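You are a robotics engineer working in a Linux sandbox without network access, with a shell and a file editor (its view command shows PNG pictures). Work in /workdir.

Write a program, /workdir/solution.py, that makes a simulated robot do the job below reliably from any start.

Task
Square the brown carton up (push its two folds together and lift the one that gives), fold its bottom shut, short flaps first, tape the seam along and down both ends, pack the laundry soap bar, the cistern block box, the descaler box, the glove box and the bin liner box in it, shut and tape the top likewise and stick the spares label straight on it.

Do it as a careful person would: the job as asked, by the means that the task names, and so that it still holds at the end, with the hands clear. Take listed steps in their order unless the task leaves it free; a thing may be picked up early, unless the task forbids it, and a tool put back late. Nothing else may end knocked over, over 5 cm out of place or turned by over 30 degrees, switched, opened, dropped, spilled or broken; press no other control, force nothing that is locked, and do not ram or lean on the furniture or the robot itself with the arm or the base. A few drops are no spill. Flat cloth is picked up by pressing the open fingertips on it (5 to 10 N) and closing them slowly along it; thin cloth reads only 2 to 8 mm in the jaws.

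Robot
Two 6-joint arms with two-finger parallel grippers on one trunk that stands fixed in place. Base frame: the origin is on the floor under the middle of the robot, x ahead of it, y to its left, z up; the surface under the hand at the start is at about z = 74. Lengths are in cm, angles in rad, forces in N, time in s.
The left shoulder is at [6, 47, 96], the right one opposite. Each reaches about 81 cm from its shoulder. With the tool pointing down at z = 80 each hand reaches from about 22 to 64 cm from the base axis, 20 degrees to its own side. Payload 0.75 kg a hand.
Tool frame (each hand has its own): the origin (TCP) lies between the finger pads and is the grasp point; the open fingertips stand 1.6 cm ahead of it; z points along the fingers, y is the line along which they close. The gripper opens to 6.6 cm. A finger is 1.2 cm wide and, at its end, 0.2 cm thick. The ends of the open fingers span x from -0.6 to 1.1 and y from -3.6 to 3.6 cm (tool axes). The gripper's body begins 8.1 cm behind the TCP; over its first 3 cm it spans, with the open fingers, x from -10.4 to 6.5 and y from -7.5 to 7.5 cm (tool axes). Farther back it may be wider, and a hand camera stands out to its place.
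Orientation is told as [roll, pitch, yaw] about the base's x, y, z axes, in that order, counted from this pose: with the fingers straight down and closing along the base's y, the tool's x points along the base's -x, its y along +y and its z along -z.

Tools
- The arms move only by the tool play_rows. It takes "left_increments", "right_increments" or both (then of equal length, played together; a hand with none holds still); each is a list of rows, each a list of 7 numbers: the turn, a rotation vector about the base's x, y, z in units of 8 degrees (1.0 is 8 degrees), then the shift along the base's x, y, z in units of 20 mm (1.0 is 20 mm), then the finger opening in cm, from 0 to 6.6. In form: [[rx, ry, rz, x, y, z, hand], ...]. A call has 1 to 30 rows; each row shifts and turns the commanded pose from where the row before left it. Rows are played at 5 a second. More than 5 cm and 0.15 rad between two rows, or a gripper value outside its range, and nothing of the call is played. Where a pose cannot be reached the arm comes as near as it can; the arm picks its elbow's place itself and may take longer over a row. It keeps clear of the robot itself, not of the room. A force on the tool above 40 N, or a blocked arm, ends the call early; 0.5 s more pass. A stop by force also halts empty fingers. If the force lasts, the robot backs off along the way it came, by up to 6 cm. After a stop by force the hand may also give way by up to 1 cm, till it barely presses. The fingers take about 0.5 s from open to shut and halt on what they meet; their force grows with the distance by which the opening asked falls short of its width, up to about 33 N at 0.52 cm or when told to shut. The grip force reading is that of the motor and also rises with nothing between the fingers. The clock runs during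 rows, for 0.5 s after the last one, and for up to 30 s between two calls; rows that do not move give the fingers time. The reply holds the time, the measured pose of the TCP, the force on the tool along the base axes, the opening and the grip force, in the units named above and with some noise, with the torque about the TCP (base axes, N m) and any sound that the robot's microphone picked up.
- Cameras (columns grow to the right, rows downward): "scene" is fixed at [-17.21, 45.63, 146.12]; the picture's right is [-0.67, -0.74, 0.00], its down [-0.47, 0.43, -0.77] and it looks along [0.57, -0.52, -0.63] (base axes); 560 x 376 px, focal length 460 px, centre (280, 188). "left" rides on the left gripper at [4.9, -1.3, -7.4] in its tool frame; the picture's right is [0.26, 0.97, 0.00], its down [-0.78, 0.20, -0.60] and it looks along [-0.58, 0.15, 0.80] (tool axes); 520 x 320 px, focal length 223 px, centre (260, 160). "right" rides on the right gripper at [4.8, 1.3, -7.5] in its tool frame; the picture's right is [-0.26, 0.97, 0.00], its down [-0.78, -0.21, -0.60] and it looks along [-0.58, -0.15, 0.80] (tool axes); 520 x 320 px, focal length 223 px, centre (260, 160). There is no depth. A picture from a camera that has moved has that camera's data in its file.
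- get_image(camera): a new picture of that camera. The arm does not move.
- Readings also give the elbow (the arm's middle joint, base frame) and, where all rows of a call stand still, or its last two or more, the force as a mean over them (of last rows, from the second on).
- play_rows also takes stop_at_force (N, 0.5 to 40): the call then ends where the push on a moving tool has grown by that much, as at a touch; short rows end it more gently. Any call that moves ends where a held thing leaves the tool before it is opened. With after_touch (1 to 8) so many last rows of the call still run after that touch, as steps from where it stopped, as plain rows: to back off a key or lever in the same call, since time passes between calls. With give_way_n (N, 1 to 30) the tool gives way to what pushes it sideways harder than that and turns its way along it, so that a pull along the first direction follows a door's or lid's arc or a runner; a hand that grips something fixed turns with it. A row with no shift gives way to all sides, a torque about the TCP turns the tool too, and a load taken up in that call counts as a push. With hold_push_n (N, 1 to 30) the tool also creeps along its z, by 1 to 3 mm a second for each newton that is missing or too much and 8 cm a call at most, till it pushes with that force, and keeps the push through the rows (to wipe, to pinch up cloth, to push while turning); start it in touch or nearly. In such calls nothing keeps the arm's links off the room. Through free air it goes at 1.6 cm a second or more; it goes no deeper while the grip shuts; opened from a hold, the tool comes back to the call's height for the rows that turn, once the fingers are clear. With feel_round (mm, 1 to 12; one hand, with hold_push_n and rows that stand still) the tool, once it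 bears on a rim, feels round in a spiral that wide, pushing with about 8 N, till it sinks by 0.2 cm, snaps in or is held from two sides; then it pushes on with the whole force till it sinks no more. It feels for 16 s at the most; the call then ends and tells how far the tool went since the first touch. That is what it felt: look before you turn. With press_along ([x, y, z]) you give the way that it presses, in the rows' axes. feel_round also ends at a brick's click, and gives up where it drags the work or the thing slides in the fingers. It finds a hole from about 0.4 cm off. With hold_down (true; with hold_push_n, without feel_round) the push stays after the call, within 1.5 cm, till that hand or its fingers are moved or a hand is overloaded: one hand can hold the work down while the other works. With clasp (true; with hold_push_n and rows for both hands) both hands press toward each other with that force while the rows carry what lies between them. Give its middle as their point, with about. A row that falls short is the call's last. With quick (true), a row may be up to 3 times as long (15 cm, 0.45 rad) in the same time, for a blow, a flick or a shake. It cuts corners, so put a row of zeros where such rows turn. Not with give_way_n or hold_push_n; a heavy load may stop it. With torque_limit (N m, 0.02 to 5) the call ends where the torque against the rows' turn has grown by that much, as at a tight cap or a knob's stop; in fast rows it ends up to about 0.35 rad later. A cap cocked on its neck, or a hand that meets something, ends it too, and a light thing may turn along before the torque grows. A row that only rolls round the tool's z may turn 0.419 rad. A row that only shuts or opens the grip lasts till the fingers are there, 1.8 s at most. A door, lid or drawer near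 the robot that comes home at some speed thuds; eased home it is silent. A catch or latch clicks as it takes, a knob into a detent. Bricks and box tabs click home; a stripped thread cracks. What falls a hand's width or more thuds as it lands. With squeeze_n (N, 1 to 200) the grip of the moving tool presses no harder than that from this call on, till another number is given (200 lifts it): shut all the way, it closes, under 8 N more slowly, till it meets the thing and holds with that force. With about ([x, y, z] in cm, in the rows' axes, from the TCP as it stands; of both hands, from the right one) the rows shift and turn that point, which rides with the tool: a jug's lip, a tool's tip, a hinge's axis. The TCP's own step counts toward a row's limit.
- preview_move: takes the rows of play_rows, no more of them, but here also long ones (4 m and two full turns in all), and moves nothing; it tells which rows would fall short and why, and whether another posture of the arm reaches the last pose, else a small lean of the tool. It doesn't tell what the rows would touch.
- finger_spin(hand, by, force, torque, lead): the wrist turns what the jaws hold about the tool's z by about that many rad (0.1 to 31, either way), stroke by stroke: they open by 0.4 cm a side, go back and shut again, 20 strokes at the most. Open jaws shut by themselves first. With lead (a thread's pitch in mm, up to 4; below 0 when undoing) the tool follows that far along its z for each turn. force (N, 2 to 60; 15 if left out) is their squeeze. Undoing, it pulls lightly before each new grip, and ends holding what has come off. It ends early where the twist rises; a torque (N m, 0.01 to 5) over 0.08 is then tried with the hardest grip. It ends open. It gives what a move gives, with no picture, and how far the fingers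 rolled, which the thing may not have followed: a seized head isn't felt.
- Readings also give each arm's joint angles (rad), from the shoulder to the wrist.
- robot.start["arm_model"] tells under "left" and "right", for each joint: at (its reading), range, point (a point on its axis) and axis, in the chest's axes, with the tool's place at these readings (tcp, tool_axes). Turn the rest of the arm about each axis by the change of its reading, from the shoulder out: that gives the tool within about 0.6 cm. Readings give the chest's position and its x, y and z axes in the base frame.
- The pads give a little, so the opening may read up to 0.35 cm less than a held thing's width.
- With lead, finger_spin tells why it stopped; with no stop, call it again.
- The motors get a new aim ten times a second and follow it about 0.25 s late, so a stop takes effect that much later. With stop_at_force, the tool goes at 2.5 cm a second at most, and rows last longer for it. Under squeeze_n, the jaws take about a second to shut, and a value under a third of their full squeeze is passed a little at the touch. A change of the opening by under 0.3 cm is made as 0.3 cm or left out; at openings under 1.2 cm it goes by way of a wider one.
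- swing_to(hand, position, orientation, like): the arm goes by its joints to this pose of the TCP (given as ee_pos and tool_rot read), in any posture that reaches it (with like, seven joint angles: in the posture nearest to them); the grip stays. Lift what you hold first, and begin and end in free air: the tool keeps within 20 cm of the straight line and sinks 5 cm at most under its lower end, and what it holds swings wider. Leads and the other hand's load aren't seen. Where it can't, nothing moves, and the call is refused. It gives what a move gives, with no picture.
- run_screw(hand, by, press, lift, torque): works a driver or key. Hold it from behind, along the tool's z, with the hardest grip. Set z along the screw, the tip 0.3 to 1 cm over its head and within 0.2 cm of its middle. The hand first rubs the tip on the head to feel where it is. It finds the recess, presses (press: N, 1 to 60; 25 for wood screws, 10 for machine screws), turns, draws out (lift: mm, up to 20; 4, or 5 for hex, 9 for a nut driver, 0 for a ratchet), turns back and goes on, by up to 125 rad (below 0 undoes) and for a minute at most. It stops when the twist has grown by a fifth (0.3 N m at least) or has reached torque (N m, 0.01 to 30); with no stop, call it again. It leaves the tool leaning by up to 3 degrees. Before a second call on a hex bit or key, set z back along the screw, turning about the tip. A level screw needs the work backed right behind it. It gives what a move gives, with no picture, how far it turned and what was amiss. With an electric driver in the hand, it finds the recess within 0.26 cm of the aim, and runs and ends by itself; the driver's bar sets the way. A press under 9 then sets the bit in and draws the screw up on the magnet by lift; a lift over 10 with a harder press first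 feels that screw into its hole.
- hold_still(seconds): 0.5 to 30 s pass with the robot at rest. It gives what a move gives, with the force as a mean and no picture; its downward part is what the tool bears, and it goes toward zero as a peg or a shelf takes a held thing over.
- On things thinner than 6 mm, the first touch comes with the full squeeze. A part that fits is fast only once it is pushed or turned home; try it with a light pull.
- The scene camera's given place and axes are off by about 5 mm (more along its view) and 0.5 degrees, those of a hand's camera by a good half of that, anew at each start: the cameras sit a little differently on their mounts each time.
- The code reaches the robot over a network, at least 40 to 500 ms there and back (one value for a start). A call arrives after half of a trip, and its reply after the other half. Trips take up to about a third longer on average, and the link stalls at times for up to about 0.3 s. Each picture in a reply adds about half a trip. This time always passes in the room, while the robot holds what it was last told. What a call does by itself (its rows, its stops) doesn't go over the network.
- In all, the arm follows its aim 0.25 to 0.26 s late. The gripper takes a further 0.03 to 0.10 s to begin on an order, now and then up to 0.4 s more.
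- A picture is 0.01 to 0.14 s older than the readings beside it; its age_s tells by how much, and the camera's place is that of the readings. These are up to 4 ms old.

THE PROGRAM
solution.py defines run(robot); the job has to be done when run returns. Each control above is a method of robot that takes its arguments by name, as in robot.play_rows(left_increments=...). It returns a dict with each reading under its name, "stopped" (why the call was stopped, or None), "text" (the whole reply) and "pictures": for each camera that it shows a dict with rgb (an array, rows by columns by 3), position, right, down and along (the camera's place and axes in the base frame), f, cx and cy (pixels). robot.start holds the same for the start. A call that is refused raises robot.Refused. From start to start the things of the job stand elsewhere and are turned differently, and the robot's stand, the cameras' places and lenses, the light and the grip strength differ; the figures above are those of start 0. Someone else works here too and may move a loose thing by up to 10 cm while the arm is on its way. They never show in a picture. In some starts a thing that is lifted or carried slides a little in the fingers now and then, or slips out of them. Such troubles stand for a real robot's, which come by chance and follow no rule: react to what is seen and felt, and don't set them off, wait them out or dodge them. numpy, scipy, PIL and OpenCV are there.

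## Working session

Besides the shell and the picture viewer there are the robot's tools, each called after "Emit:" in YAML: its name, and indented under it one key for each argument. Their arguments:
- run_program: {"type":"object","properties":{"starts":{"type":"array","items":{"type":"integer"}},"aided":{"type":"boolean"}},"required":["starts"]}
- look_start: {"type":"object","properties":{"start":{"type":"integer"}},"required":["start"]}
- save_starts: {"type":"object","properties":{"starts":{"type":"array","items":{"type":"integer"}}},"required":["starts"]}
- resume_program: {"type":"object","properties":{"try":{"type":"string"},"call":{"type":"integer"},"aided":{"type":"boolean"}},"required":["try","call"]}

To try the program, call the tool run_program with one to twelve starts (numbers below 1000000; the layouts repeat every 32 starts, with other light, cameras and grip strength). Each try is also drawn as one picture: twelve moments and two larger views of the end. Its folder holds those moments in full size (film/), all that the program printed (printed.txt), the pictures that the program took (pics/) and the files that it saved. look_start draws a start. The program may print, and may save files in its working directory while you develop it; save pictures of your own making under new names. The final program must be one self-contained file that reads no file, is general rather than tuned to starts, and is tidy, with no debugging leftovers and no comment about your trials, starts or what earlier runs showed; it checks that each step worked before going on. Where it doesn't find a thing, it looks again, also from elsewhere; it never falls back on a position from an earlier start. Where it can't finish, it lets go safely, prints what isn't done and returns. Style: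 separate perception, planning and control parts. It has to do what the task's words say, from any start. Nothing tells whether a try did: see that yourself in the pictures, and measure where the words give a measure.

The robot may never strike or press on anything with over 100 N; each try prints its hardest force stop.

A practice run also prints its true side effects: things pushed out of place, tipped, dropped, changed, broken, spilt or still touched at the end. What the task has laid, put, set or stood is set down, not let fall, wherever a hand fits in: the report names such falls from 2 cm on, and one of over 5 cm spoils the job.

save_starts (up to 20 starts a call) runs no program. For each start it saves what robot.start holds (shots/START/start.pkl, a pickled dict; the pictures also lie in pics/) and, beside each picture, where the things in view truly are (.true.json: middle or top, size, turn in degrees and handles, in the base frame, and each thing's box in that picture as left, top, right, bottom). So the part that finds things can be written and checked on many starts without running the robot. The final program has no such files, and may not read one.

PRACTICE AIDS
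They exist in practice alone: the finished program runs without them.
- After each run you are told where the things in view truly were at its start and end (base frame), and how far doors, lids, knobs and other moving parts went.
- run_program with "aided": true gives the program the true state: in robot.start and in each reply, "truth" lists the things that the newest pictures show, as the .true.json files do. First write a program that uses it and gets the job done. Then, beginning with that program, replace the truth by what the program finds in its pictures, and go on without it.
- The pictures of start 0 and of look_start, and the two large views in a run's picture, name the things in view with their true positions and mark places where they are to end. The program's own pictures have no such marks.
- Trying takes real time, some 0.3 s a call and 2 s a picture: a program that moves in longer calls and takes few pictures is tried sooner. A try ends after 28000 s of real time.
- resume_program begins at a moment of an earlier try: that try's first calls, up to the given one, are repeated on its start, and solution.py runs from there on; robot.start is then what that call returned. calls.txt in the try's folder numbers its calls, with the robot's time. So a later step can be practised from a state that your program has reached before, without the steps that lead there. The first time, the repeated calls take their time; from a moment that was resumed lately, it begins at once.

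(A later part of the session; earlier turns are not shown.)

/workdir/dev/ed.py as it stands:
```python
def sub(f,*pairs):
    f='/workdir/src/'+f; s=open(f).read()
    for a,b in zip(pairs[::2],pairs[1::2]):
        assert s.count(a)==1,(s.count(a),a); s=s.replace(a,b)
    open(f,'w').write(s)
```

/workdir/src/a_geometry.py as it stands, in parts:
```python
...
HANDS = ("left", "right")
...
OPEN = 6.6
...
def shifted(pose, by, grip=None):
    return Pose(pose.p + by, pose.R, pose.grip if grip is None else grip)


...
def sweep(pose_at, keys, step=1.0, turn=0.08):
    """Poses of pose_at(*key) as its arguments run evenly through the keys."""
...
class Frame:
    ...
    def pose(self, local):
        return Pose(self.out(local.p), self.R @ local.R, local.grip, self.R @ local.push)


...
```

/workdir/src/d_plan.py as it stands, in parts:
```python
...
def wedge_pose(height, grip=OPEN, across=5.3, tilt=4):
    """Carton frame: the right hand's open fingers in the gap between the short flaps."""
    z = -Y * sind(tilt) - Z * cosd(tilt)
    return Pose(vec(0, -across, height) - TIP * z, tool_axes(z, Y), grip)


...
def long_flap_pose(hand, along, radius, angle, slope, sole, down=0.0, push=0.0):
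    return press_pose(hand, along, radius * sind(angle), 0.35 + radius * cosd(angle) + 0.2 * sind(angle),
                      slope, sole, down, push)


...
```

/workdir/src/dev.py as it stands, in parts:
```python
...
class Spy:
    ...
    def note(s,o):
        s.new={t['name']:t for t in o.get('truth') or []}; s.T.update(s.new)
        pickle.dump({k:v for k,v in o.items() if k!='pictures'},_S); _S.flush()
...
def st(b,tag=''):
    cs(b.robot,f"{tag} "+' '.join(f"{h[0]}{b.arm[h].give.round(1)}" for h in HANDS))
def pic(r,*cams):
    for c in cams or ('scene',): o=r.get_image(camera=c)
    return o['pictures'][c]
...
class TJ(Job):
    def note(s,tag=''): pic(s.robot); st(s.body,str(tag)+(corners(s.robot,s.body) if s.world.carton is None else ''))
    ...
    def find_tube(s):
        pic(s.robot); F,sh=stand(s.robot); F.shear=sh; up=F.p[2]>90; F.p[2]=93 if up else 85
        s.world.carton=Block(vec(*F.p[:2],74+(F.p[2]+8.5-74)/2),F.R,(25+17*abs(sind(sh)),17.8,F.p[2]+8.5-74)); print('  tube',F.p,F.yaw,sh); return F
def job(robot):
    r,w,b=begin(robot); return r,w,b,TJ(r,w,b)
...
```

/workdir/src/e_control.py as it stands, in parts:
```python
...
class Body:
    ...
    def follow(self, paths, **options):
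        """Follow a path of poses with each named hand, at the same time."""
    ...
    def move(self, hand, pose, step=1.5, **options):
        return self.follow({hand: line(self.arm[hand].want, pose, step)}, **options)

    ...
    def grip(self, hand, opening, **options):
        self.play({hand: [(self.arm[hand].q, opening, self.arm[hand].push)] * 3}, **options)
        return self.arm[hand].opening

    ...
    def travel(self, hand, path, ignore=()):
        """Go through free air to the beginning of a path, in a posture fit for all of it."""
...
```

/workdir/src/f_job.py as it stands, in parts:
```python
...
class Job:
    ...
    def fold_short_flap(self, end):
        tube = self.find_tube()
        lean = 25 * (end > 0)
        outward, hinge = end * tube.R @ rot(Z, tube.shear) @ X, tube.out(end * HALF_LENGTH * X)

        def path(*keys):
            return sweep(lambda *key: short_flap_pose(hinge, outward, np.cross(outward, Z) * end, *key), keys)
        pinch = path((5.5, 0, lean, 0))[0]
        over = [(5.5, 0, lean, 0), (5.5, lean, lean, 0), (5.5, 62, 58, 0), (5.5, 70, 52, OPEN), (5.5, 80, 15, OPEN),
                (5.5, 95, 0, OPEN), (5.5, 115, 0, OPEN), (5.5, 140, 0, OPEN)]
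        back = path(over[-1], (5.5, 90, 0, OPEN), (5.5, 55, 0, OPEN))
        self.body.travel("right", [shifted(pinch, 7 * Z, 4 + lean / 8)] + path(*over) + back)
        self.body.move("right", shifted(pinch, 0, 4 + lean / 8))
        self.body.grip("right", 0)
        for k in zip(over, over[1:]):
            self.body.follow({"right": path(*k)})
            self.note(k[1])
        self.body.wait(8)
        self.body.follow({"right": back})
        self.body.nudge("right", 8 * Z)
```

```bash
cd /workdir && cat src/b_*.py src/dev.py src/devend.py src/exp.py; for f in dev/b dev/l dev/v dev/z dev/dry dev/S.py dev/ed.py; do echo "--- $f"; cat $f; done; ls dev runs | head -120
```

```text
# ======================================================================
# Perception: cameras
# ======================================================================

class View(Frame):
    """A picture, with its camera's place and axes (right, down, along)."""

    def __init__(self, name, picture, q):
        axes = np.column_stack([picture["right"], picture["down"], picture["along"]])
        super().__init__(picture["position"], Rotation.from_matrix(axes).as_matrix())
        self.name, self.q, self.given = name, q, Frame(self.p, self.R)
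        self.rgb, self.f = np.asarray(picture["rgb"], np.uint8), picture["f"]
        self.centre = vec(picture["cx"], picture["cy"]) - 0.5

    def project(self, points):
        local = self.into(points)
        return local[..., :2] / np.maximum(local[..., 2:], 0.1) * self.f + self.centre

    def rays(self, pixels):
        flat = (np.asarray(pixels, float) - self.centre) / self.f
        return np.concatenate([flat, np.ones_like(flat[..., :1])], -1) @ self.R.T

    def at_height(self, pixels, z):
        rays = self.rays(pixels)
        return self.p + rays * (z - self.p[2]) / np.minimum(rays[..., 2:], -0.02)


class Calibration:
    """How the arms and cameras differ from their readings.

    For each camera: the shift and turn of its mount; for those on an arm also the
    shift of the arm's foot and the offsets of its joints.
    """

    SPREAD = np.array([
        *[[0.2, 0.2, 0.4] + [0.004] * 3 + [0.4, 0.4, 0.08] + [0.015, 0.005, 0.008, 0.05, 0.025, 0.045]] * 2,
        [0.4, 0.4, 0.7] + [0.007] * 3 + [0.0] * 9])

    def __init__(self, values=None):
        table = np.zeros(self.SPREAD.shape)
        if values is not None:
            table[self.SPREAD > 0] = values * self.SPREAD[self.SPREAD > 0]
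        rows = dict(zip((*HANDS, "scene"), table))
        self.mount = {name: Frame(row[:3], from_rotvec(row[3:6])) for name, row in rows.items()}
        self.foot = {hand: rows[hand][6:9] for hand in HANDS}
        self.offset = {hand: rows[hand][9:] for hand in HANDS}

    def on_arm(self, hand, q, frame):
        """Where a frame that rides on the tool truly is, at these joint readings."""
        read, true = Frame(*forward(hand, q)[:2]), Frame(*forward(hand, q + self.offset[hand])[:2])
        return Frame(true.out(read.into(frame.p)) + self.foot[hand], true.R @ read.R.T @ frame.R)

    def camera(self, view):
        frame = self.on_arm(view.name, view.q, view.given) if view.name in HANDS else view.given
        return Frame(frame.out(self.mount[view.name].p), frame.R @ self.mount[view.name].R)

    def correct(self, view):
        frame = self.camera(view)
        view.p, view.R = frame.p, frame.R
        return view


def finger_mask(views):
    """The part of a hand camera's pictures that stays dark whatever it looks at."""
    brightest = np.percentile([cv2.blur(view.rgb.max(2), (3, 3)) for view in views], 90, axis=0)
    return ndimage.binary_dilation(brightest < 0.5 * np.percentile(brightest, 75), iterations=4)


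def features(view, hidden):
    gray = cv2.resize(cv2.cvtColor(view.rgb, cv2.COLOR_RGB2GRAY), None, fx=2, fy=2, interpolation=cv2.INTER_CUBIC)
    free = None if hidden is None else np.kron(~hidden, np.ones((2, 2))).astype(np.uint8)
    keys, words = cv2.SIFT_create(1500, contrastThreshold=0.025, enable_precise_upscale=True).detectAndCompute(gray, free)
    if not keys:
        return np.zeros((0, 2)), np.zeros((0, 128))
    return (np.array([k.pt for k in keys]) - 0.5) / 2, np.sqrt(words / words.sum(1, keepdims=True))


def match(a, b, found_a, found_b, slack):
    """Pairs of features that look alike and whose rays nearly meet ahead of both cameras."""
    ra, rb = (r / np.linalg.norm(r, axis=1, keepdims=True) for r in (a.rays(found_a[0]), b.rays(found_b[0])))
    if min(len(ra), len(rb)) < 2:
        return []
    base = unit(b.p - a.p)
    na, nb = np.cross(base, ra), np.cross(base, rb)
    scale = np.hypot(np.linalg.norm(na, axis=1)[:, None], np.linalg.norm(nb, axis=1))
    meets = (np.abs(na @ rb.T) < slack * scale) & (na @ nb.T > 0) & ((ra @ base)[:, None] - rb @ base > -slack)
    unlike = np.sqrt(np.maximum(2 - 2 * found_a[1] @ found_b[1].T, 0))
    unlike[~meets] = 0.62
    best, second = unlike.argmin(1), np.partition(unlike, 1, axis=1)[:, 1]
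    return [(i, j) for i, j in enumerate(best)
            if unlike[i, j] < min(0.45, 0.8 * second[i]) and unlike[:, j].argmin() == i]


class Tracks:
    """Spots that are seen in several views."""

    def __init__(self, views, found, slack, chained):
        self.views = views
        pixels = np.vstack([f[0] for f in found])
        owner = np.concatenate([np.full(len(f[0]), k) for k, f in enumerate(found)])
        first = np.searchsorted(owner, range(len(views)))
        pairs = np.array([(first[a] + i, first[b] + j) for a in range(len(views)) for b in range(a)
                          if np.linalg.norm(views[a].p - views[b].p) > 2
                          for i, j in match(views[a], views[b], found[a], found[b], slack)], int).reshape(-1, 2)
        members, self.track = pairs.ravel(), np.arange(pairs.size) // 2
        if chained:
            links = sparse.coo_matrix((np.ones(len(pairs)), pairs.T), shape=(len(owner),) * 2)
            members = np.unique(pairs)
            self.track = np.unique(csgraph.connected_components(links)[1][members], return_inverse=True)[1]
        self.owner, self.pixels = owner[members], pixels[members]
        self.focal = np.array([view.f for view in views])[self.owner]
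        self.flat = (self.pixels - np.array([view.centre for view in views])[self.owner]) / self.focal[:, None]
        self.range = np.full(len(members), 40.0)
        self.sum = sparse.csr_matrix((np.ones(len(members)), (self.track, np.arange(len(members)))))

    def errors(self, cameras):
        """By how many pixels each sighting misses the place where its track's rays meet."""
        p, R = np.array([c.p for c in cameras])[self.owner], np.array([c.R for c in cameras])[self.owner]
        normals = R[:, :, :2] - R[:, :, 2:] * self.flat[:, None, :]
        weighted = normals @ normals.transpose(0, 2, 1) / self.range[:, None, None] ** 2
        left = (self.sum @ weighted.reshape(-1, 9)).reshape(-1, 3, 3) + 1e-12 * np.eye(3)
        self.points = np.linalg.solve(left, (self.sum @ np.einsum("nij,nj->ni", weighted, p))[..., None])[..., 0]
        local = np.einsum("ni,nij->nj", self.points[self.track] - p, R)
        self.depth = np.maximum(local[:, 2], 5.0)
        return (local[:, :2] / self.depth[:, None] - self.flat) * self.focal[:, None]

    def misses(self, cameras):
        """For each sighting, the error of its whole track; endless for spots too near or too far."""
        self.errors(cameras)
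        self.range = self.depth
        squares = (self.errors(cameras) ** 2).sum(1) + 1e9 * ((self.depth < 12) | (self.depth > 400))
        return np.sqrt(self.sum @ squares / (np.bincount(self.track) - 1))[self.track]


def calibrate(views, hidden):
    """The calibration under which the views agree best, and how many sightings each camera has in it."""
    found = [features(view, hidden.get(view.name)) for view in views]
    values = np.zeros(np.count_nonzero(Calibration.SPREAD))

    def cameras(v):
        calibration = Calibration(v)
        return [calibration.camera(view) for view in views]

    for slack, chained, tolerances in ((0.11, False, (16, 10, 6, 4, 2.5, 1.5)), (0.012, False, (1.5, 1)),
                                       (0.005, True, (1.5, 1, 1, 0.8, 0.8))):
        tracks = Tracks([Calibration(values).correct(view) for view in views], found, slack, chained)
        for tolerance in tolerances:
            miss = tracks.misses(cameras(values))
            scale = (1 / (1 + (miss / tolerance) ** 2) / tolerance)[:, None]
            values = gauss_newton(lambda v: np.r_[(tracks.errors(cameras(v)) * scale).ravel(), v], values)
    good = np.array([view.name for view in views])[tracks.owner[miss < 1]]
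    return Calibration(values), {hand: np.sum(good == hand) for hand in HANDS}, tracks, miss

# ---- dev ----
import builtins, pickle, time, sys
np.set_printoptions(precision=2,suppress=True,linewidth=200)
_L=open('log.txt','w')
def print(*a): builtins.print(*[round(float(x),2) if isinstance(x,(float,np.floating)) else x for x in a],file=_L,flush=True)
_S=open('replies.pkl','wb')
class Spy:
    def __init__(s,r): s.r=r; s.start=r.start; s.Refused=r.Refused; s.T={}; s.n=0; s.note(r.start)
    def note(s,o):
        s.new={t['name']:t for t in o.get('truth') or []}; s.T.update(s.new)
        pickle.dump({k:v for k,v in o.items() if k!='pictures'},_S); _S.flush()
    def __getattr__(s,k):
        def f(**kw):
            o=getattr(s.r,k)(**kw); s.note(o); s.n+=1
            if k!='get_image':
                e=[l[:260] for l in o['text'].split('\n') if l and not l.startswith(('left_','right_','chest','clock','left joints','right joints','stops so'))]
                if e: print('  !',s.n,e)
            return o
        return f
def cs(r,tag=''):
    T=r.new; c=T.get('brown carton',{})
    print(f'  C{r.n}',tag,c.get('centre'),c.get('yaw'),c.get('tilt'),' '.join(''.join(w[0] for w in n.split()[2:4])+f"={t['now']:.0f}" for n,t in sorted(T.items(),key=lambda a:a[0].split()[3:]+a[0].split()) if 'now' in t and abs(t['now'])>2.5 and 'right wall' not in n))
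def st(b,tag=''):
    cs(b.robot,f"{tag} "+' '.join(f"{h[0]}{b.arm[h].give.round(1)}" for h in HANDS))
def pic(r,*cams):
    for c in cams or ('scene',): o=r.get_image(camera=c)
    return o['pictures'][c]
def stand(r):
    T=r.T; w=lambda n: T.get('brown carton'+n)
    th=[90+(r.new['brown carton'+k]['now']-90)*s for k,s in((' left wall',1),(' right wall',1),(' back wall',-1)) if 'brown carton'+k in r.new][0]
    t=w(''); sg=1 if t['centre'][2]>84 else -1; e2=rot(Z,t['yaw']+sg*th)@X
    return Frame(vec(*t['centre'][:2],t['centre'][2]+5.1)+8.7*e2,rot(Z,wrap(t['yaw'],180))),sg*(th-90)
class TW:
    table=74
    def __init__(s,r): s.r=r; s.carton=None
    def obstacles(s,ignore=()):
        o=[Block(t['centre'],rot(Z,t['yaw']),t['size']) for n,t in s.r.T.items() if 'tilt' in t and 'carton' not in n and n not in ignore]
        if s.carton is not None and 'carton' not in ignore: o.append(s.carton)
        return o
def begin(robot):
    C=Calibration(); C.offset={'right':np.radians([-.99,-.12,.15,3.49,-.5,-.76]),'left':np.radians([-1.54,-.11,-.39,4.38,2.31,-3.63])}; C.foot={'right':vec(-.09,-.36,.03),'left':vec(.37,.17,-.05)}
    r=Spy(robot); w=TW(r); b=Body(r,w,C); pic(r); return r,w,b
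def gun_true(r,b):
    """gun frame in the tool frame, from truth"""
    g=r.new['red tape gun']; T=b.arm['right'].at; h=T.into(g['handles'][0]); d=T.into(g['centre'])-h
    a=np.degrees(np.arctan2(d[2],d[0])); Rg=rot(Y,-a)@GUN_IN_TOOL.R; F=Frame(h+Rg@vec(7.25,0,0),Rg); print('  G',F.p,a,d[1])
    return F
def gun_lying(r):
    g=r.T['red tape gun']; R=rot(Z,g['yaw']); return Frame(g['handles'][0]+R@vec(7.25,0,0),R)
def roller_true(r,b,F):
    g=r.new.get('red tape gun')
    if not g: return None
    w=b.arm['right'].at.R[:,2]*-1; h=vec(*g['handles'][0]); d=unit(g['centre']-h); w=unit(w-d*(w@d)); u=rot(w,-10.3)@d; v=np.cross(w,u)
    ul=F.R.T@u; return F.into(h+23.45*u-3.3*v).round(1),round(float(np.degrees(np.arctan2(ul[0],-ul[2]))))
class TJ(Job):
    def note(s,tag=''): pic(s.robot); st(s.body,str(tag)+(corners(s.robot,s.body) if s.world.carton is None else ''))
    def find_flat(s):
        t=s.robot.T['brown carton']; R=rot(Z,t['yaw']); return Frame(vec(*t['centre'][:2],74)+8.5*R[:,0],R)
    def find_tube(s):
        pic(s.robot); F,sh=stand(s.robot); F.shear=sh; up=F.p[2]>90; F.p[2]=93 if up else 85
        s.world.carton=Block(vec(*F.p[:2],74+(F.p[2]+8.5-74)/2),F.R,(25+17*abs(sind(sh)),17.8,F.p[2]+8.5-74)); print('  tube',F.p,F.yaw,sh); return F
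def job(robot):
    r,w,b=begin(robot); return r,w,b,TJ(r,w,b)
def corners(r,b):
    g=lambda n:(lambda t:None if t is None else vec(*t['centre']))(r.new.get('brown carton'+n))
    F,K,L,R=g(''),g(' back wall'),g(' left wall'),g(' right wall')
    M=(F+K)/2 if F is not None and K is not None else (L+R)/2 if L is not None and R is not None else None
    if M is None or (F is None and K is None) or (L is None and R is None): return ''
    A=(F if F is not None else 2*M-K)+(L if L is not None else 2*M-R)-M
    return f" A{(b.arm['left'].at.into(A)-1.6*Z).round(1)} C{(b.arm['right'].at.into(2*M-A)-1.6*Z).round(1)}"

_run=run
def run(robot):
    import traceback
    try: _run(robot)
    except Exception as e: print('EXC',repr(e),[(f.name,f.lineno) for f in traceback.extract_tb(e.__traceback__)[1:]])
def run(robot):
    r,w,b,J=job(robot); bed=upright(41,-21,74,-90)
    J.square_up(bed); w.carton=Block(bed.p+9*Z,bed.R,(28,27.5,18)); J.rest('left')
    J.carry(standing_up(bed,upright(35,-6,74,5),8)); J.fold_short_flap(-1); J.fold_short_flap(1); J.find_tube(); cs(r)
--- dev/b
#!/bin/bash
rm -f /workdir/v/a.png
cd /workdir; [ "$1" = k ] || cat > src/exp.py; cat src/[a-f]_*.py src/dev.py src/exp.py src/devend.py > solution.py
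--- dev/l
#!/bin/bash
d=$(ls -d /workdir/runs/* | sort -V | tail -1); echo $d $(tail -1 $d/calls.txt); cut -c1-${1:-200} $d/log.txt
--- dev/v
#!/usr/bin/env python3
"""v [cols] [scale] [slice] : montage of the pictures of the newest run (hand pictures turned upright)"""
import sys,glob,os,json
sys.path.insert(0,'/workdir/dev')
from mont import mont
from PIL import Image
run=os.environ.get('RUN')
run=sorted(glob.glob(f'/workdir/runs/{run}*'))[-1] if run else max(glob.glob('/workdir/runs/*'),key=lambda d:int(os.path.basename(d).split('_')[0]))
f=sorted([x for x in glob.glob(run+'/pics/*.png') if '/000_' not in x],key=lambda x:int(os.path.basename(x).split('_')[0]))
cols=int(sys.argv[1]) if len(sys.argv)>1 else 3; sc=float(sys.argv[2]) if len(sys.argv)>2 else 1
if len(sys.argv)>3:
    a=sys.argv[3]
    if ':' in a: f=eval('f['+a+']')
    elif a.isalpha(): f=[x for x in f if a in os.path.basename(x)]
    elif '-' in a: lo,hi=map(int,a.split('-')); f=[x for x in f if lo<=int(os.path.basename(x).split('_')[0])<=hi]
    else: f=[x for x in f if int(os.path.basename(x).split('_')[0]) in eval('['+a+']')]
ims=[]
for x in f:
    i=Image.open(x).convert('RGB')
    j=x[:-4]+'.json'
    if os.path.exists(j) and json.load(open(j))['down'][2]>0: i=i.rotate(180)
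    ims.append(i)
print(run,len(f))
mont(ims,'/workdir/v/a.png',cols,sc,[os.path.basename(x) for x in f])
--- dev/z
#!/usr/bin/env python3
"""z cols scale x y z r [sel]: crops of the newest run's pictures round a 3D point"""
import sys,glob,os,json,numpy as np
sys.path.insert(0,'/workdir/dev')
from mont import mont
from PIL import Image
run=os.environ.get('RUN'); run=sorted(glob.glob(f'/workdir/runs/{run}*'))[-1] if run else max(glob.glob('/workdir/runs/*'),key=lambda d:int(os.path.basename(d).split('_')[0]))
f=sorted([x for x in glob.glob(run+'/pics/*scene.png')],key=lambda x:int(os.path.basename(x).split('_')[0])); f=eval('f['+(sys.argv[7] if len(sys.argv)>7 else '1:')+']')
cols,size=int(sys.argv[1]),int(sys.argv[2]); P=np.array(sys.argv[3:6],float); r=float(sys.argv[6]); ims=[]
for x in f:
    j=json.load(open(x[:-4]+'.json')); q=np.array([j['right'],j['down'],j['along']])@(P-j['position']); u=q[:2]/q[2]*j['f']+[j['cx'],j['cy']]; h=r/q[2]*j['f']
    ims.append(Image.open(x).convert('RGB').crop((u[0]-h,u[1]-h*.8,u[0]+h,u[1]+h*.8)).resize((size,int(size*.8)),Image.BICUBIC))
mont(ims,'/workdir/v/a.png',cols,1,[os.path.basename(x) for x in f])
--- dev/dry
#!/usr/bin/env python3
"""dry RUN K : run solution.py on an ideal robot from the K-th reply of that run (-1 = last), truth frozen"""
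import sys,os,glob,pickle,runpy,numpy as np
from scipy.spatial.transform import Rotation as Ro
f=open(sorted(glob.glob(f'/workdir/runs/{sys.argv[1]}*'))[-1]+'/replies.pkl','rb'); Rs=[]
try:
    while 1: Rs.append(pickle.load(f))
except EOFError: pass
k=int(sys.argv[2]); Rs=Rs[:k+1] if k>=0 else Rs; o={}; T={}
for x in Rs: o.update(x); T.update({t['name']:t for t in x.get('truth') or []})
o['truth']=list(T.values()); o['text']=''; o['stopped']=None
os.makedirs('/tmp/dry',exist_ok=True); os.chdir('/tmp/dry'); S=runpy.run_path('/workdir/solution.py')
class R:
    start=dict(o); Refused=RuntimeError
    def play_rows(s,**kw):
        for h in('left','right'):
            for r in kw.get(h+'_increments',[]):
                r=np.array(r); M=Ro.from_rotvec(np.radians(r[:3]*8))*Ro.from_euler('xyz',o[h+'_tool_rot']); o[h+'_tool_rot']=M.as_euler('xyz'); o[h+'_ee_pos']=o[h+'_ee_pos']+2*r[3:6]; o[h+'_opening']=r[6]
                Q=S['postures'](h,S['Pose'](o[h+'_ee_pos'],M.as_matrix()@S['DOWN'],0)); q=np.delete(o[h+'_joint angles'],2)
                if Q: o[h+'_joint angles']=np.insert(min(Q,key=lambda n:abs(n-q).sum()),2,0)
        return dict(o)
    def get_image(s,camera): return dict(truth=o['truth'],pictures={camera:None})
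    def swing_to(s,hand,position,orientation,like):
        o[hand+'_ee_pos']=np.array(position); o[hand+'_tool_rot']=orientation; o[hand+'_joint angles']=like; return dict(o)
    def hold_still(s,**k): return dict(o)
S['run'](R()); print(open('log.txt').read()[-int(sys.argv[3]) if len(sys.argv)>3 else -600:])
--- dev/S.py
import glob,pickle,time,sys,json,os
exec(''.join(open(f).read() for f in sorted(glob.glob('/workdir/src/[a-f]_*.py'))))
np.set_printoptions(precision=2,suppress=True,linewidth=200)
def things(n):
    T={}
    for c in ('left','right','scene'): T.update({t['name']:t for t in json.load(open(f'/workdir/shots/{n}/pics/000_{c}.true.json'))['things']})
    return T
def flat_of(n):
    t=things(n)['brown carton inside']; R=rot(Z,t['yaw']); return Frame(vec(*t['top'][:2],74)+R@vec(8.5,4.8,0),R)
def replies(run):
    f=open(sorted(glob.glob(f'/workdir/runs/{run}*'))[-1]+'/replies.pkl','rb'); Rs=[]
    try:
        while 1: Rs.append({**(Rs[-1] if Rs else {}),**pickle.load(f)})
    except EOFError: return Rs
def cal10():
    C=Calibration(); C.offset={'right':np.radians([-.99,-.12,.15,3.49,-.5,-.76]),'left':np.radians([-1.54,-.11,-.39,4.38,2.31,-3.63])}; C.foot={'right':vec(-.09,-.36,.03),'left':vec(.37,.17,-.05)}; return C
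--- dev/ed.py
def sub(f,*pairs):
    f='/workdir/src/'+f; s=open(f).read()
    for a,b in zip(pairs[::2],pairs[1::2]):
        assert s.count(a)==1,(s.count(a),a); s=s.replace(a,b)
    open(f,'w').write(s)
dev:
S.py
armfit.py
b
batest.py
calfit.py
calfit2.py
camerr.py
clear.py
dry
ed.py
l
mont.py
rect.py
v
z

runs:
003_start0
004_start0
005_start0
006_start0
007_start0
008_start17
009_start17
010_start17
011_start17
012_start17
013_start10
014_start10
015_start10
016_start10
017_start10
018_start10
019_start10
020_start10
021_start10
022_start10
023_start10
024_start0
025_start3
025_start40
026_start10
027_start10
028_start10
029_start10
029_start3
030_start10
031_start10
032_start10
033_start10
034_start10
035_start10
036_start10
037_start10
038_start10
039_start10
039_start3
040_start10
040_start17
040_start3
041_start10
042_start10
043_start10
044_start10
045_start10
046_start10
047_start10
048_start10
049_start10
050_start10
051_start10
052_start10
053_start10
054_start10
```

View /workdir/start0/pics/000_scene.png

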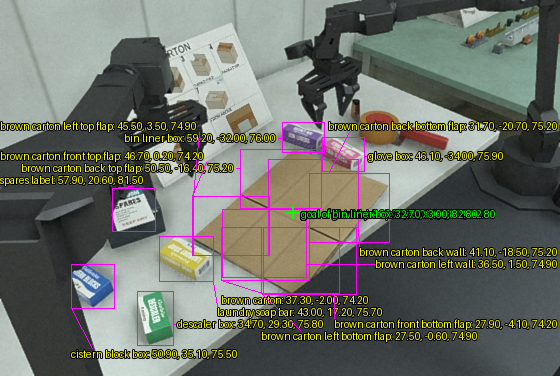

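```bash
cd /workdir && for r in 035 044; do echo "== $r"; ls runs/${r}_start10; awk '/^def run\(robot\)/{c++} c>=1' runs/${r}_start10/solution.py | head -60 | cut -c1-260; done; cat runs/044_start10/log.txt | cut -c1-220 | tail -32
```

```text
== 035
calls.txt
film.png
log.txt
printed.txt
replies.pkl
solution.py
def run(robot):
    r,w,b=begin(robot); R,L='right','left'
    F,sh=stand(r); w.carton=Block(F.p-5.2*Z,F.R,(25,17.8,27.8))
    W=lambda *k: F.pose(shifted(wedge_pose(*k),.6*X)); P={h:(lambda *k,h=h: F.pose(long_flap_pose(h,*k))) for h in HANDS}
    drag=lambda x:[(x,12,0,10,2.5,0,0),(x,8.3,0,10,2.5,0,0),(x,8.3,0,10,2.5,12,0),(x,8.3,10,10,2.5,12,2),(x,8.3,25,12,2.5,8,1),(x,8.3,42,15,2.5,6,0),(x,8.3,57,20,2.5,5,0),(x,8.3,75,27,2.5,5,0),(x,8.3,90,28,2.5,10,0),(x,8.3,50,28,2.5,0,0),(x,11,10,28,2.5,0,0)]
    def do(h,K):
        for k in zip(K,K[1:]): b.follow({h:sweep(P[h],k)}); st(b,k[1][1:3])
    K=drag(-6); K2=[(5.5,8.3,50,28,2.5,0,0),(5.5,9,40,45,0,0,0),(5.5,5.5,42,45,0,0,0),(5.5,5.5,90,45,0,0,0),(5.5,5.5,90,45,0,10,0)]
    b.travel(R,sweep(W,[(11,),(-2.5,)])); b.move(R,W(4),free=True); pic(r,R)
    b.travel(L,sweep(P[L],K))
    b.move(R,W(-2.5)); st(b); pic(r,R)
    do(L,K[:7]); pic(r)
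    b.grip(R,3); b.move(R,W(12,3)); st(b)
    do(L,K[6:9]); r.hold_still(seconds=5); do(L,K[8:]); pic(r)
    F,sh=stand(r); K=drag(5.5); b.travel(R,sweep(P[R],K[:-1]+K2)); do(R,K[:9]); r.hold_still(seconds=5); do(R,K[8:9]+K2); pic(r)
    F,sh=stand(r); do(L,drag(-7)[:-4:-1]); pic(r,'scene',L,R)

_run=run
def run(robot):
    import traceback
    try: _run(robot)
    except Exception as e: print('EXC',repr(e),[(f.name,f.lineno) for f in traceback.extract_tb(e.__traceback__)[1:]])
== 044
calls.txt
film.png
log.txt
printed.txt
replies.pkl
solution.py
def run(robot):
    r,w,b=begin(robot); R,L='right','left'; a=b.arm[R]; pic(r,R)
    F,sh=stand(r); H=gun_true(r,b); a.contact=H.out(ROLLER)
    P=lambda *k: F.pose(roller_pose(H,*k)); last=[(15.5,-4,10,0,0)]
    def go(*K,**o):
        b.follow({R:sweep(P,[last[0],*K],.6,.05)},**o); last[0]=K[-1]; print(K[-1],F.into(a.at.out(a.contact)).round(1),roller_true(r,b,F),b.reply['right_contact_force'],a.opening)
    go((15,-4,10,0,0),free=True); go((13.6,-4,10,0,0)); go((13.6,-4,10,-2.5,0)); go((13.6,-2,10,-2.5,0)); go((13.6,0,10,-2.5,2)); go((13.6,2,10,0,3)); go((12,2.6,5,-1,2)); go((11,1.6,0,-2,-4)); pic(r)
    go((7,1.6,-8,-2,-5)); go((1,1.6,-8,-2,-5)); cs(r); pic(r)
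    b.nudge(L,3*Z); cs(r); b.move(L,F.pose(press_pose(L,-4,3,3,35,0))); b.move(L,F.pose(press_pose(L,-4,3,.4,35,0,10))); st(b); pic(r)
    go((-6,1.6,-5,-2,-5)); go((-12,1.6,5,-2,-4)); pic(r); go((-13.6,1,25,-2,-2)); go((-13.8,-1,48,0,-2)); go((-13.6,-3,48,3,-3)); go((-13.6,-7.5,48,3,-3)); pic(r,'scene',L); cs(r)
    for l in(40,35,30,25,20): go((-13.6,-7.5,l,3,-2))
    pic(r); go((-18,-7,30,0,0)); pic(r); cs(r)

_run=run
def run(robot):
    import traceback
    try: _run(robot)
    except Exception as e: print('EXC',repr(e),[(f.name,f.lineno) for f in traceback.extract_tb(e.__traceback__)[1:]])
  G [ 3.01  0.02 -0.17] -0.95 -1.78
(15, -4, 10, 0, 0) [14.8 -0.2 -5.3] (array([14.9, -0.2, -5.3]), 9) [9.1, 5.3, -7.9] 2.17
(13.6, -4, 10, 0, 0) [13.5 -0.  -3.9] (array([13.6,  0. , -3.9]), 10) [9.6, 4.7, -6.4] 2.17
(13.6, -4, 10, -2.5, 0) [13.3  0.2 -3.9] (array([13.5,  0.2, -3.9]), 11) [12.9, 3.0, -6.7] 2.17
(13.6, -2, 10, -2.5, 0) [13.3  0.4 -1.9] (array([13.5,  0.5, -1.8]), 11) [4.7, 0.2, -9.3] 2.17
  ! 7 ['heard: rip']
(13.6, 0, 10, -2.5, 2) [12.6  0.8  0.9] (array([12.8,  0.7,  0.9]), 10) [4.9, -0.1, -7.1] 2.17
(13.6, 2, 10, 0, 3) [13.4  0.4  2.8] (array([13.7,  0.4,  2.9]), 11) [3.3, 1.1, -8.9] 2.17
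(12, 2.6, 5, -1, 2) [11.3  0.5  3.2] (array([11.6,  0.6,  3.2]), 5) [1.6, 1.0, -8.5] 2.17
(11, 1.6, 0, -2, -4) [9.8 0.5 1.8] (array([10.3,  0.4,  1.7]), 0) [0.3, -0.5, -1.0] 2.17
  ! 12 ['heard: rip']
(7, 1.6, -8, -2, -5) [5.9 0.6 1.7] (array([6.2, 0.7, 1.6]), -8) [9.1, 4.7, -0.9] 2.17
(1, 1.6, -8, -2, -5) [-0.2  0.2  1.7] (array([0. , 0.2, 1.7]), -8) [8.5, 4.8, -1.3] 2.17
  C13  [31.0, -14.8, 87.9] -13.0 90 bb=90 fb=90 lb=90 ft=3
  C15  [31.0, -14.0, 87.9] -13.0 90 bb=90 fb=90 lb=90 lw=89
  ! 16 ['heard: snap, rip']
  C17  l[-0.6 -0.4 -0.4] r[-1.   0.8 -0.1] [31.7, -7.9, 87.9] -20.0 90 bb=90 fb=90 lb=90 ft=4 lw=88
(-6, 1.6, -5, -2, -5) [-4.  -0.3  1.7] (array([-3.6,  0.1,  1.6]), -1) [12.5, 4.6, -0.8] 2.17
(-12, 1.6, 5, -2, -4) [-8.  -0.9  1.4] (array([-1.6, -1.5,  2.3]), 29) [14.2, 4.4, -4.5] 2.7
  ! 22 ['heard: snap']
(-13.6, 1, 25, -2, -2) [-15.7  -0.1   1. ] (array([-15.8,  -2.3,   0.6]), 22) [0.3, 0.5, -0.6] 2.17
(-13.8, -1, 48, 0, -2) [-14.4  -0.2  -1.1] (array([-14.5,  -2.2,  -1.7]), 45) [0.8, -0.3, 1.1] 2.17
(-13.6, -3, 48, 3, -3) [-14.2   0.4  -2. ] (array([-14.3,  -2.4,  -2.4]), 46) [-6.1, 2.7, 6.5] 2.17
(-13.6, -7.5, 48, 3, -3) [-13.9   0.1  -7.1] (array([-14.3,  -3.3,  -7.5]), 46) [-4.9, 2.5, 2.3] 2.2
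  C27  [32.0, -8.0, 87.9] -19.0 90 bb=90 fb=90 lb=90 rb=90 ft=4 lw=89
(-13.6, -7.5, 40, 3, -2) [-14.9   0.1  -7. ] (array([-15.3,  -3.2,  -7.3]), 39) [-8.0, 7.8, -8.1] 2.2
(-13.6, -7.5, 35, 3, -2) [-15.3   0.4  -6.6] (array([-15.9,  -3.2,  -7. ]), 33) [-9.2, 8.3, -4.1] 2.2
(-13.6, -7.5, 30, 3, -2) [-15.8   0.5  -6.2] (array([-16.4,  -3.1,  -6.6]), 28) [-10.3, 6.7, -1.5] 2.2
(-13.6, -7.5, 25, 3, -2) [-16.    0.6  -5.8] (array([-17.1,  -3. ,  -6.2]), 22) [-12.0, 2.8, -0.1] 2.24
(-13.6, -7.5, 20, 3, -2) [-15.9   1.1  -5.1] (array([-17.6,  -2.7,  -5.5]), 15) [-10.5, 2.5, 3.7] 2.28
(-18, -7, 30, 0, 0) [-18.2   0.2  -6.2] (array([-20. ,  -2.7,  -6.9]), 24) [1.2, -6.2, -2.0] 2.32
  C35  [32.1, -7.9, 87.9] -19.0 90 bb=90 fb=90 lb=90 rb=90 ft=4 lw=89
```

```bash
cd /workdir && PYTHONPATH=dev python3 - <<'E'
from ed import sub
sub('f_job.py',"(5.5, 62, 58, 0), (5.5, 70, 52, OPEN)","(5.5, 62, 55, 0), (5.5, 68, 42, OPEN)")
E
dev/b <<'E'
def run(robot):
    r,w,b,J=job(robot); R,L='right','left'
    F=J.find_tube()
    W=lambda *k: F.pose(shifted(wedge_pose(*k),0*X)); P={h:(lambda *k,h=h: F.pose(long_flap_pose(h,*k))) for h in HANDS}
    drag=lambda x:[(x,12,0,10,2.5,0,0),(x,8.3,0,10,2.5,0,0),(x,8.3,0,10,2.5,8,0),(x,8.3,10,10,2.5,8,2),(x,8.3,25,12,2.5,5,1),(x,8.3,42,15,2.5,3,0),(x,8.3,57,20,2.5,2,0),(x,8.3,75,24,2.5,2,0),(x,8.3,90,24,2.5,7,0),(x,8.3,50,24,2.5,0,0),(x,11,10,24,2.5,0,0)]
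    def do(h,K):
        for k in zip(K,K[1:]): b.follow({h:sweep(P[h],k)}); J.note(k[1][1:3])
    K=drag(-6); K2=[(5.5,8.3,50,24,2.5,0,0),(5.5,9,40,45,0,0,0),(5.5,5.5,42,45,0,0,0),(5.5,5.5,90,45,0,0,0),(5.5,5.5,90,45,0,6,0)]
    b.travel(R,sweep(W,[(11,),(-2.5,)])); b.move(R,W(4),free=True); pic(r,R)
    b.travel(L,sweep(P[L],K))
    b.move(R,W(-2.5)); J.note(); pic(r,R)
    do(L,K[:7])
    b.grip(R,3); b.move(R,W(12,3)); st(b)
    do(L,K[6:9]); r.hold_still(seconds=5); do(L,K[8:])
    F=J.find_tube(); K=drag(5.5); b.travel(R,sweep(P[R],K[:-1]+K2)); do(R,K[:9]); r.hold_still(seconds=5); do(R,K[8:9]+K2)
    F=J.find_tube(); do(L,drag(-7)[:-4:-1]); pic(r,L,R)
E
```

```text
(no output)
```

Emit:
resume_program:
  try: "054_start10"
  call: 90
  aided: true

```text
start 10: the program ran to its end; ended at 260 s after 74 calls; force stops 5, the hardest at 42 N; side effects: sp carton back bottom is still touched; sp carton front bottom is still touched; picture: runs/055_start10/film.png
truly, at the start (base frame, cm): brown carton middle [38.3, -12.6, 74.2], turned -81.0 degrees; laundry soap bar middle [36.8, 33.6, 75.7], turned 66.0 degrees; brown carton inside top [33.6, -13.3, 82.8], turned -81.0 degrees; cistern block box middle [28.8, 13.2, 75.5], turned -10.0 degrees; descaler box middle [25.2, 26.7, 75.8], turned -92.0 degrees; glove box middle [28.2, -46.0, 75.9], turned 1.0 degrees; bin liner box middle [47.2, -48.7, 76.0], turned 1.0 degrees; spares label middle [44.1, 13.5, 81.5], turned -108.0 degrees; brown carton back bottom flap middle [31.3, -30.8, 75.2], turned to 0.0 degrees (shut 90.0, open 0.0); brown carton back wall middle [40.9, -29.3, 75.2], turned to 178.0 degrees (shut 90.0, open 0.0); brown carton front bottom flap middle [28.7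, -14.0, 74.2], turned to 0.0 degrees (shut 90.0, open 0.0); brown carton left bottom flap middle [28.6, -10.5, 74.9], turned to 0.0 degrees (shut 90.0, open 0.0); brown carton left wall middle [37.7, -9.1, 74.9], turned to 2.0 degrees (shut 90.0, open 0.0); brown carton back top flap middle [50.4, -27.9, 75.2], turned to 0.0 degrees (shut 90.0, open 0.0); brown carton front top flap middle [47.8, -11.1, 74.2], turned to 0.0 degrees (shut 90.0, open 0.0); brown carton left top flap middle [46.9, -7.7, 74.9], turned to 0.0 degrees (shut 90.0, open 0.0)
truly, at the end (base frame, cm): brown carton middle [37.3, 1.5, 87.9], turned 173.0 degrees; laundry soap bar middle [36.8, 33.6, 75.7], turned 66.0 degrees; cistern block box middle [28.8, 13.2, 75.5], turned -10.0 degrees; descaler box middle [25.2, 26.7, 75.8], turned -92.0 degrees; glove box middle [28.2, -46.0, 75.9], turned 1.0 degrees; bin liner box middle [47.2, -48.7, 76.0], turned 1.0 degrees; brown carton back bottom flap middle [35.3, -14.9, 97.4], turned to 11.4 degrees (shut 90.0, open 0.0); brown carton left bottom flap middle [44.1, -8.1, 93.3], turned to 83.1 degrees (shut 90.0, open 0.0); brown carton right bottom flap middle [28.4, -6.2, 93.3], turned to 83.1 degrees (shut 90.0, open 0.0); brown carton front bottom flap middle [37.1, -0.2, 97.2], turned to 22.1 degrees (shut 90.0, open 0.0); brown carton back wall middle [35.2, -15.8, 87.9], turned to 90.1 degrees (shut 90.0, open 0.0); brown carton right wall middle [24.2, -5.7, 87.9], turned to 89.9 degrees (shut 90.0, open 0.0); brown carton back top flap middle [35.3, -15.3, 78.3], turned to 6.8 degrees (shut 90.0, open 0.0); brown carton right top flap middle [24.2, -5.7, 78.6], turned to -0.2 degrees (shut 90.0, open 0.0); brown carton front top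 flap middle [37.3, 1.1, 78.3], turned to 4.6 degrees (shut 90.0, open 0.0); carton leaflet middle [72.2, -28.6, 87.3], turned -99.0 degrees
truly, parts that move: brown carton back bottom flap turns from 90 (shut) to 0 (open) degrees: 0 at the start, -3.1 to 19.9 on the way, 11.4 at the end; brown carton back wall turns from 90 (shut) to 0 (open) degrees: 178 at the start, 46 to 178 on the way, 90.1 at the end; brown carton front bottom flap turns from 90 (shut) to 0 (open) degrees: 0 at the start, 0 to 51.6 on the way, 22.1 at the end; brown carton left bottom flap turns from 90 (shut) to 0 (open) degrees: 0 at the start, 0 to 133.3 on the way, 83.1 at the end; brown carton left wall turns from 90 (shut) to 0 (open) degrees: 2 at the start, 2 to 134 on the way, 89.9 at the end; brown carton back top flap turns from 90 (shut) to 0 (open) degrees: 0 at the start, -14.8 to 10.2 on the way, 6.8 at the end; brown carton front top flap turns from 90 (shut) to 0 (open) degrees: 0 at the start, -0.4 to 4.6 on the way, 4.6 at the end; brown carton left top flap turns from 90 (shut) to 0 (open) degrees: 0 at the start, -0.1 to 2.3 on the way, 1.4 at the end
```

```bash
cd /workdir && dev/l 170
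```

```text
/workdir/runs/055_start10 164 260.4 s get_image
  tube [34.7  -7.19 93.  ] -1.0 -2.3
  C11  l[ 0.1 -0.   0.3] r[-0.1  0.1  0.2] [35.2, 1.5, 87.9] 179.0 90 lb=102 rb=101 bw=92 lw=88
  C14 (8.3, 0) l[-0.   0.   0.1] r[-0.1  0.1  0.1] [35.2, 1.5, 87.9] 179.0 90 lb=102 rb=101 bw=92 lw=88
  C16 (8.3, 0) l[-0.  -0.  -0.2] r[-0.1  0.1  0.1] [35.2, 1.5, 87.9] 179.0 90 lb=102 rb=101 bw=92 lw=88
  C18 (8.3, 10) l[ 0.  -0.1 -0.2] r[-0.1  0.1  0.1] [35.2, 1.5, 87.9] 179.0 90 fb=10 lb=102 rb=101 bw=92 lw=88
  C20 (8.3, 25) l[ 0.1  0.  -0.1] r[-0.1 -0.   0. ] [35.2, 1.3, 87.9] 179.0 90 fb=23 lb=102 rb=102 bw=92 lw=88
  C22 (8.3, 42) l[0.1 0.1 0.2] r[-0.1 -0.   0. ] [35.2, 1.3, 87.9] 179.0 90 fb=38 lb=102 rb=102 bw=92 lw=88
  C24 (8.3, 57) l[0.1 0.1 0.4] r[-0.1 -0.   0. ] [35.2, 1.3, 87.9] 179.0 90 fb=52 lb=102 rb=102 bw=92 lw=88
  ! 26 ['stopped in row 10 (right hand): the force on the tool passed its limit at 40 N (the readings are from after the stop) (hand on the other arm); the commanded pose
  C26  l[ 0.6 -0.3  5.9] r[ 0.  0. -0.] [35.3, -1.0, 87.9] -178.0 90 fb=26 lb=88 rb=80 bw=92 lw=88
  C28 (8.3, 75) l[1.3 0.3 7.8] r[ 0.7 -0.9 -0.5] [35.3, -1.0, 87.9] -178.0 90 fb=26 lb=88 rb=80 bw=92 lw=88
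  C30 (8.3, 90) l[1.4 0.5 9.3] r[ 0.8 -1.1 -1. ] [35.3, -1.0, 87.9] -178.0 90 fb=26 lb=88 rb=80 bw=92 lw=88
  C33 (8.3, 50) l[ 0.5 -0.2  5.4] r[-0.1 -0.2 -0.9] [35.3, -1.0, 87.9] -178.0 90 fb=26 lb=88 rb=80 bw=92 lw=88
  C35 (11, 10) l[ 0.6 -0.1  5.6] r[-0.1 -0.2 -0.9] [35.3, -1.0, 87.9] -178.0 90 fb=26 lb=88 rb=80 bw=92 lw=88
  tube [35.25 -9.7  93.  ] 2.0 -2.3
  C42 (8.3, 0) l[ 0.6 -0.   5.6] r[-0.  -0.1  0.1] [35.3, -1.0, 87.9] -178.0 90 fb=26 lb=88 rb=80 bw=92 lw=88
  C44 (8.3, 0) l[ 0.6 -0.   5.6] r[ 0.1 -0.   0. ] [35.4, -0.9, 88.0] -179.0 90 fb=26 lb=88 rb=80 bw=92 lw=88
  C46 (8.3, 10) l[ 0.6 -0.   5.6] r[-0.   0.4  0. ] [35.3, -0.1, 87.9] -180.0 90 bb=7 fb=22 lb=86 rb=81 bw=91 lw=89
  C48 (8.3, 25) l[ 0.6 -0.   5.6] r[ 0.3 -0.   0.5] [35.3, 0.8, 87.9] -180.0 90 bb=13 fb=19 lb=84 rb=81 bw=90 lw=90
  C50 (8.3, 42) l[ 0.6 -0.   5.6] r[ 0.4 -0.3  1.6] [35.4, 2.0, 87.7] 180.0 90 bb=16 fb=16 lb=81 rb=81 bt=-7 bw=90 lw=90
  C52 (8.3, 57) l[ 0.6 -0.   5.6] r[ 0.6 -0.3  3.1] [35.5, 3.3, 87.5] 180.0 89 bb=18 fb=17 lb=82 rb=82 bt=-11 bw=90 lw=90
  C54 (8.3, 75) l[ 0.6 -0.   5.6] r[ 1.  -0.3  5.3] [35.9, 4.4, 87.5] 179.0 90 bb=20 fb=18 lb=82 rb=82 bt=-15 bw=90 lw=90
  ! 55 ['stopped in row 4 (right hand): the force on the tool passed its limit at 40 N (the readings are from after the stop); the commanded pose is now the measured one'
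  C56 (8.3, 90) l[ 0.6 -0.1  5.7] r[ 0. -0.  0.] [36.0, 4.4, 87.5] 179.0 89 bb=20 fb=19 lb=83 rb=83 bw=90 lw=90
  ! 58 ['stopped in row 7 (right hand): the force on the tool passed its limit at 41 N (the readings are from after the stop); the commanded pose is now the measured one'
  C59 (8.3, 50) l[ 0.5 -0.1  5.7] r[ 0. -0.  0.] [35.7, 4.9, 87.8] -179.0 90 bb=20 fb=20 lb=83 rb=83 bw=90 lw=90
  C61 (9, 40) l[ 0.5 -0.1  5.7] r[ 0.2 -0.1  1. ] [37.5, 2.8, 87.9] 173.0 90 bb=6 fb=20 lb=83 rb=83 bw=90 lw=90
  C63 (5.5, 42) l[ 0.5 -0.1  5.7] r[-0.1  0.5  3.2] [37.2, 0.7, 88.7] 173.0 93 bb=18 fb=20 lb=83 rb=83 bw=90 lw=90
  ! 64 ['stopped in row 7 (right hand): the force on the tool passed its limit at 40 N (the readings are from after the stop); the commanded pose is now the measured one'
  C65 (5.5, 90) l[ 0.5 -0.1  5.7] r[ 0. -0.  0.] [37.4, 2.3, 87.9] 173.0 90 bb=17 fb=20 lb=83 rb=83 bt=5 bw=90 lw=90
  ! 66 ['stopped in row 8 (right hand): the force on the tool passed its limit at 42 N (the readings are from after the stop); the commanded pose is now the measured one'
  C67 (5.5, 90) l[ 0.5 -0.1  5.7] r[ 0.  0. -0.] [37.3, 1.3, 87.9] 173.0 90 bb=15 fb=20 lb=83 rb=83 bt=10 bw=90 lw=90
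  tube [36.22 -7.13 93.  ] -7.0 -0.1
  C70 (8.3, 50) l[ 0.6 -0.3  5.4] r[ 0. -0. -0.] [37.3, 1.5, 87.9] 173.0 90 bb=11 fb=20 lb=83 rb=83 bt=6 bw=90 lw=90
  C72 (8.3, 90) l[ 1.1 -0.1  7.5] r[ 0. -0. -0.] [37.3, 1.5, 87.9] 173.0 90 bb=12 fb=22 lb=83 rb=83 bt=7 bw=90 lw=90
```

```bash
cd /workdir && dev/z 3 480 35 -5 100 26 "[7:10][1:]" 2>/dev/null; dev/z 3 480 35 -5 100 26 8:11
```

```text
(no output)
```

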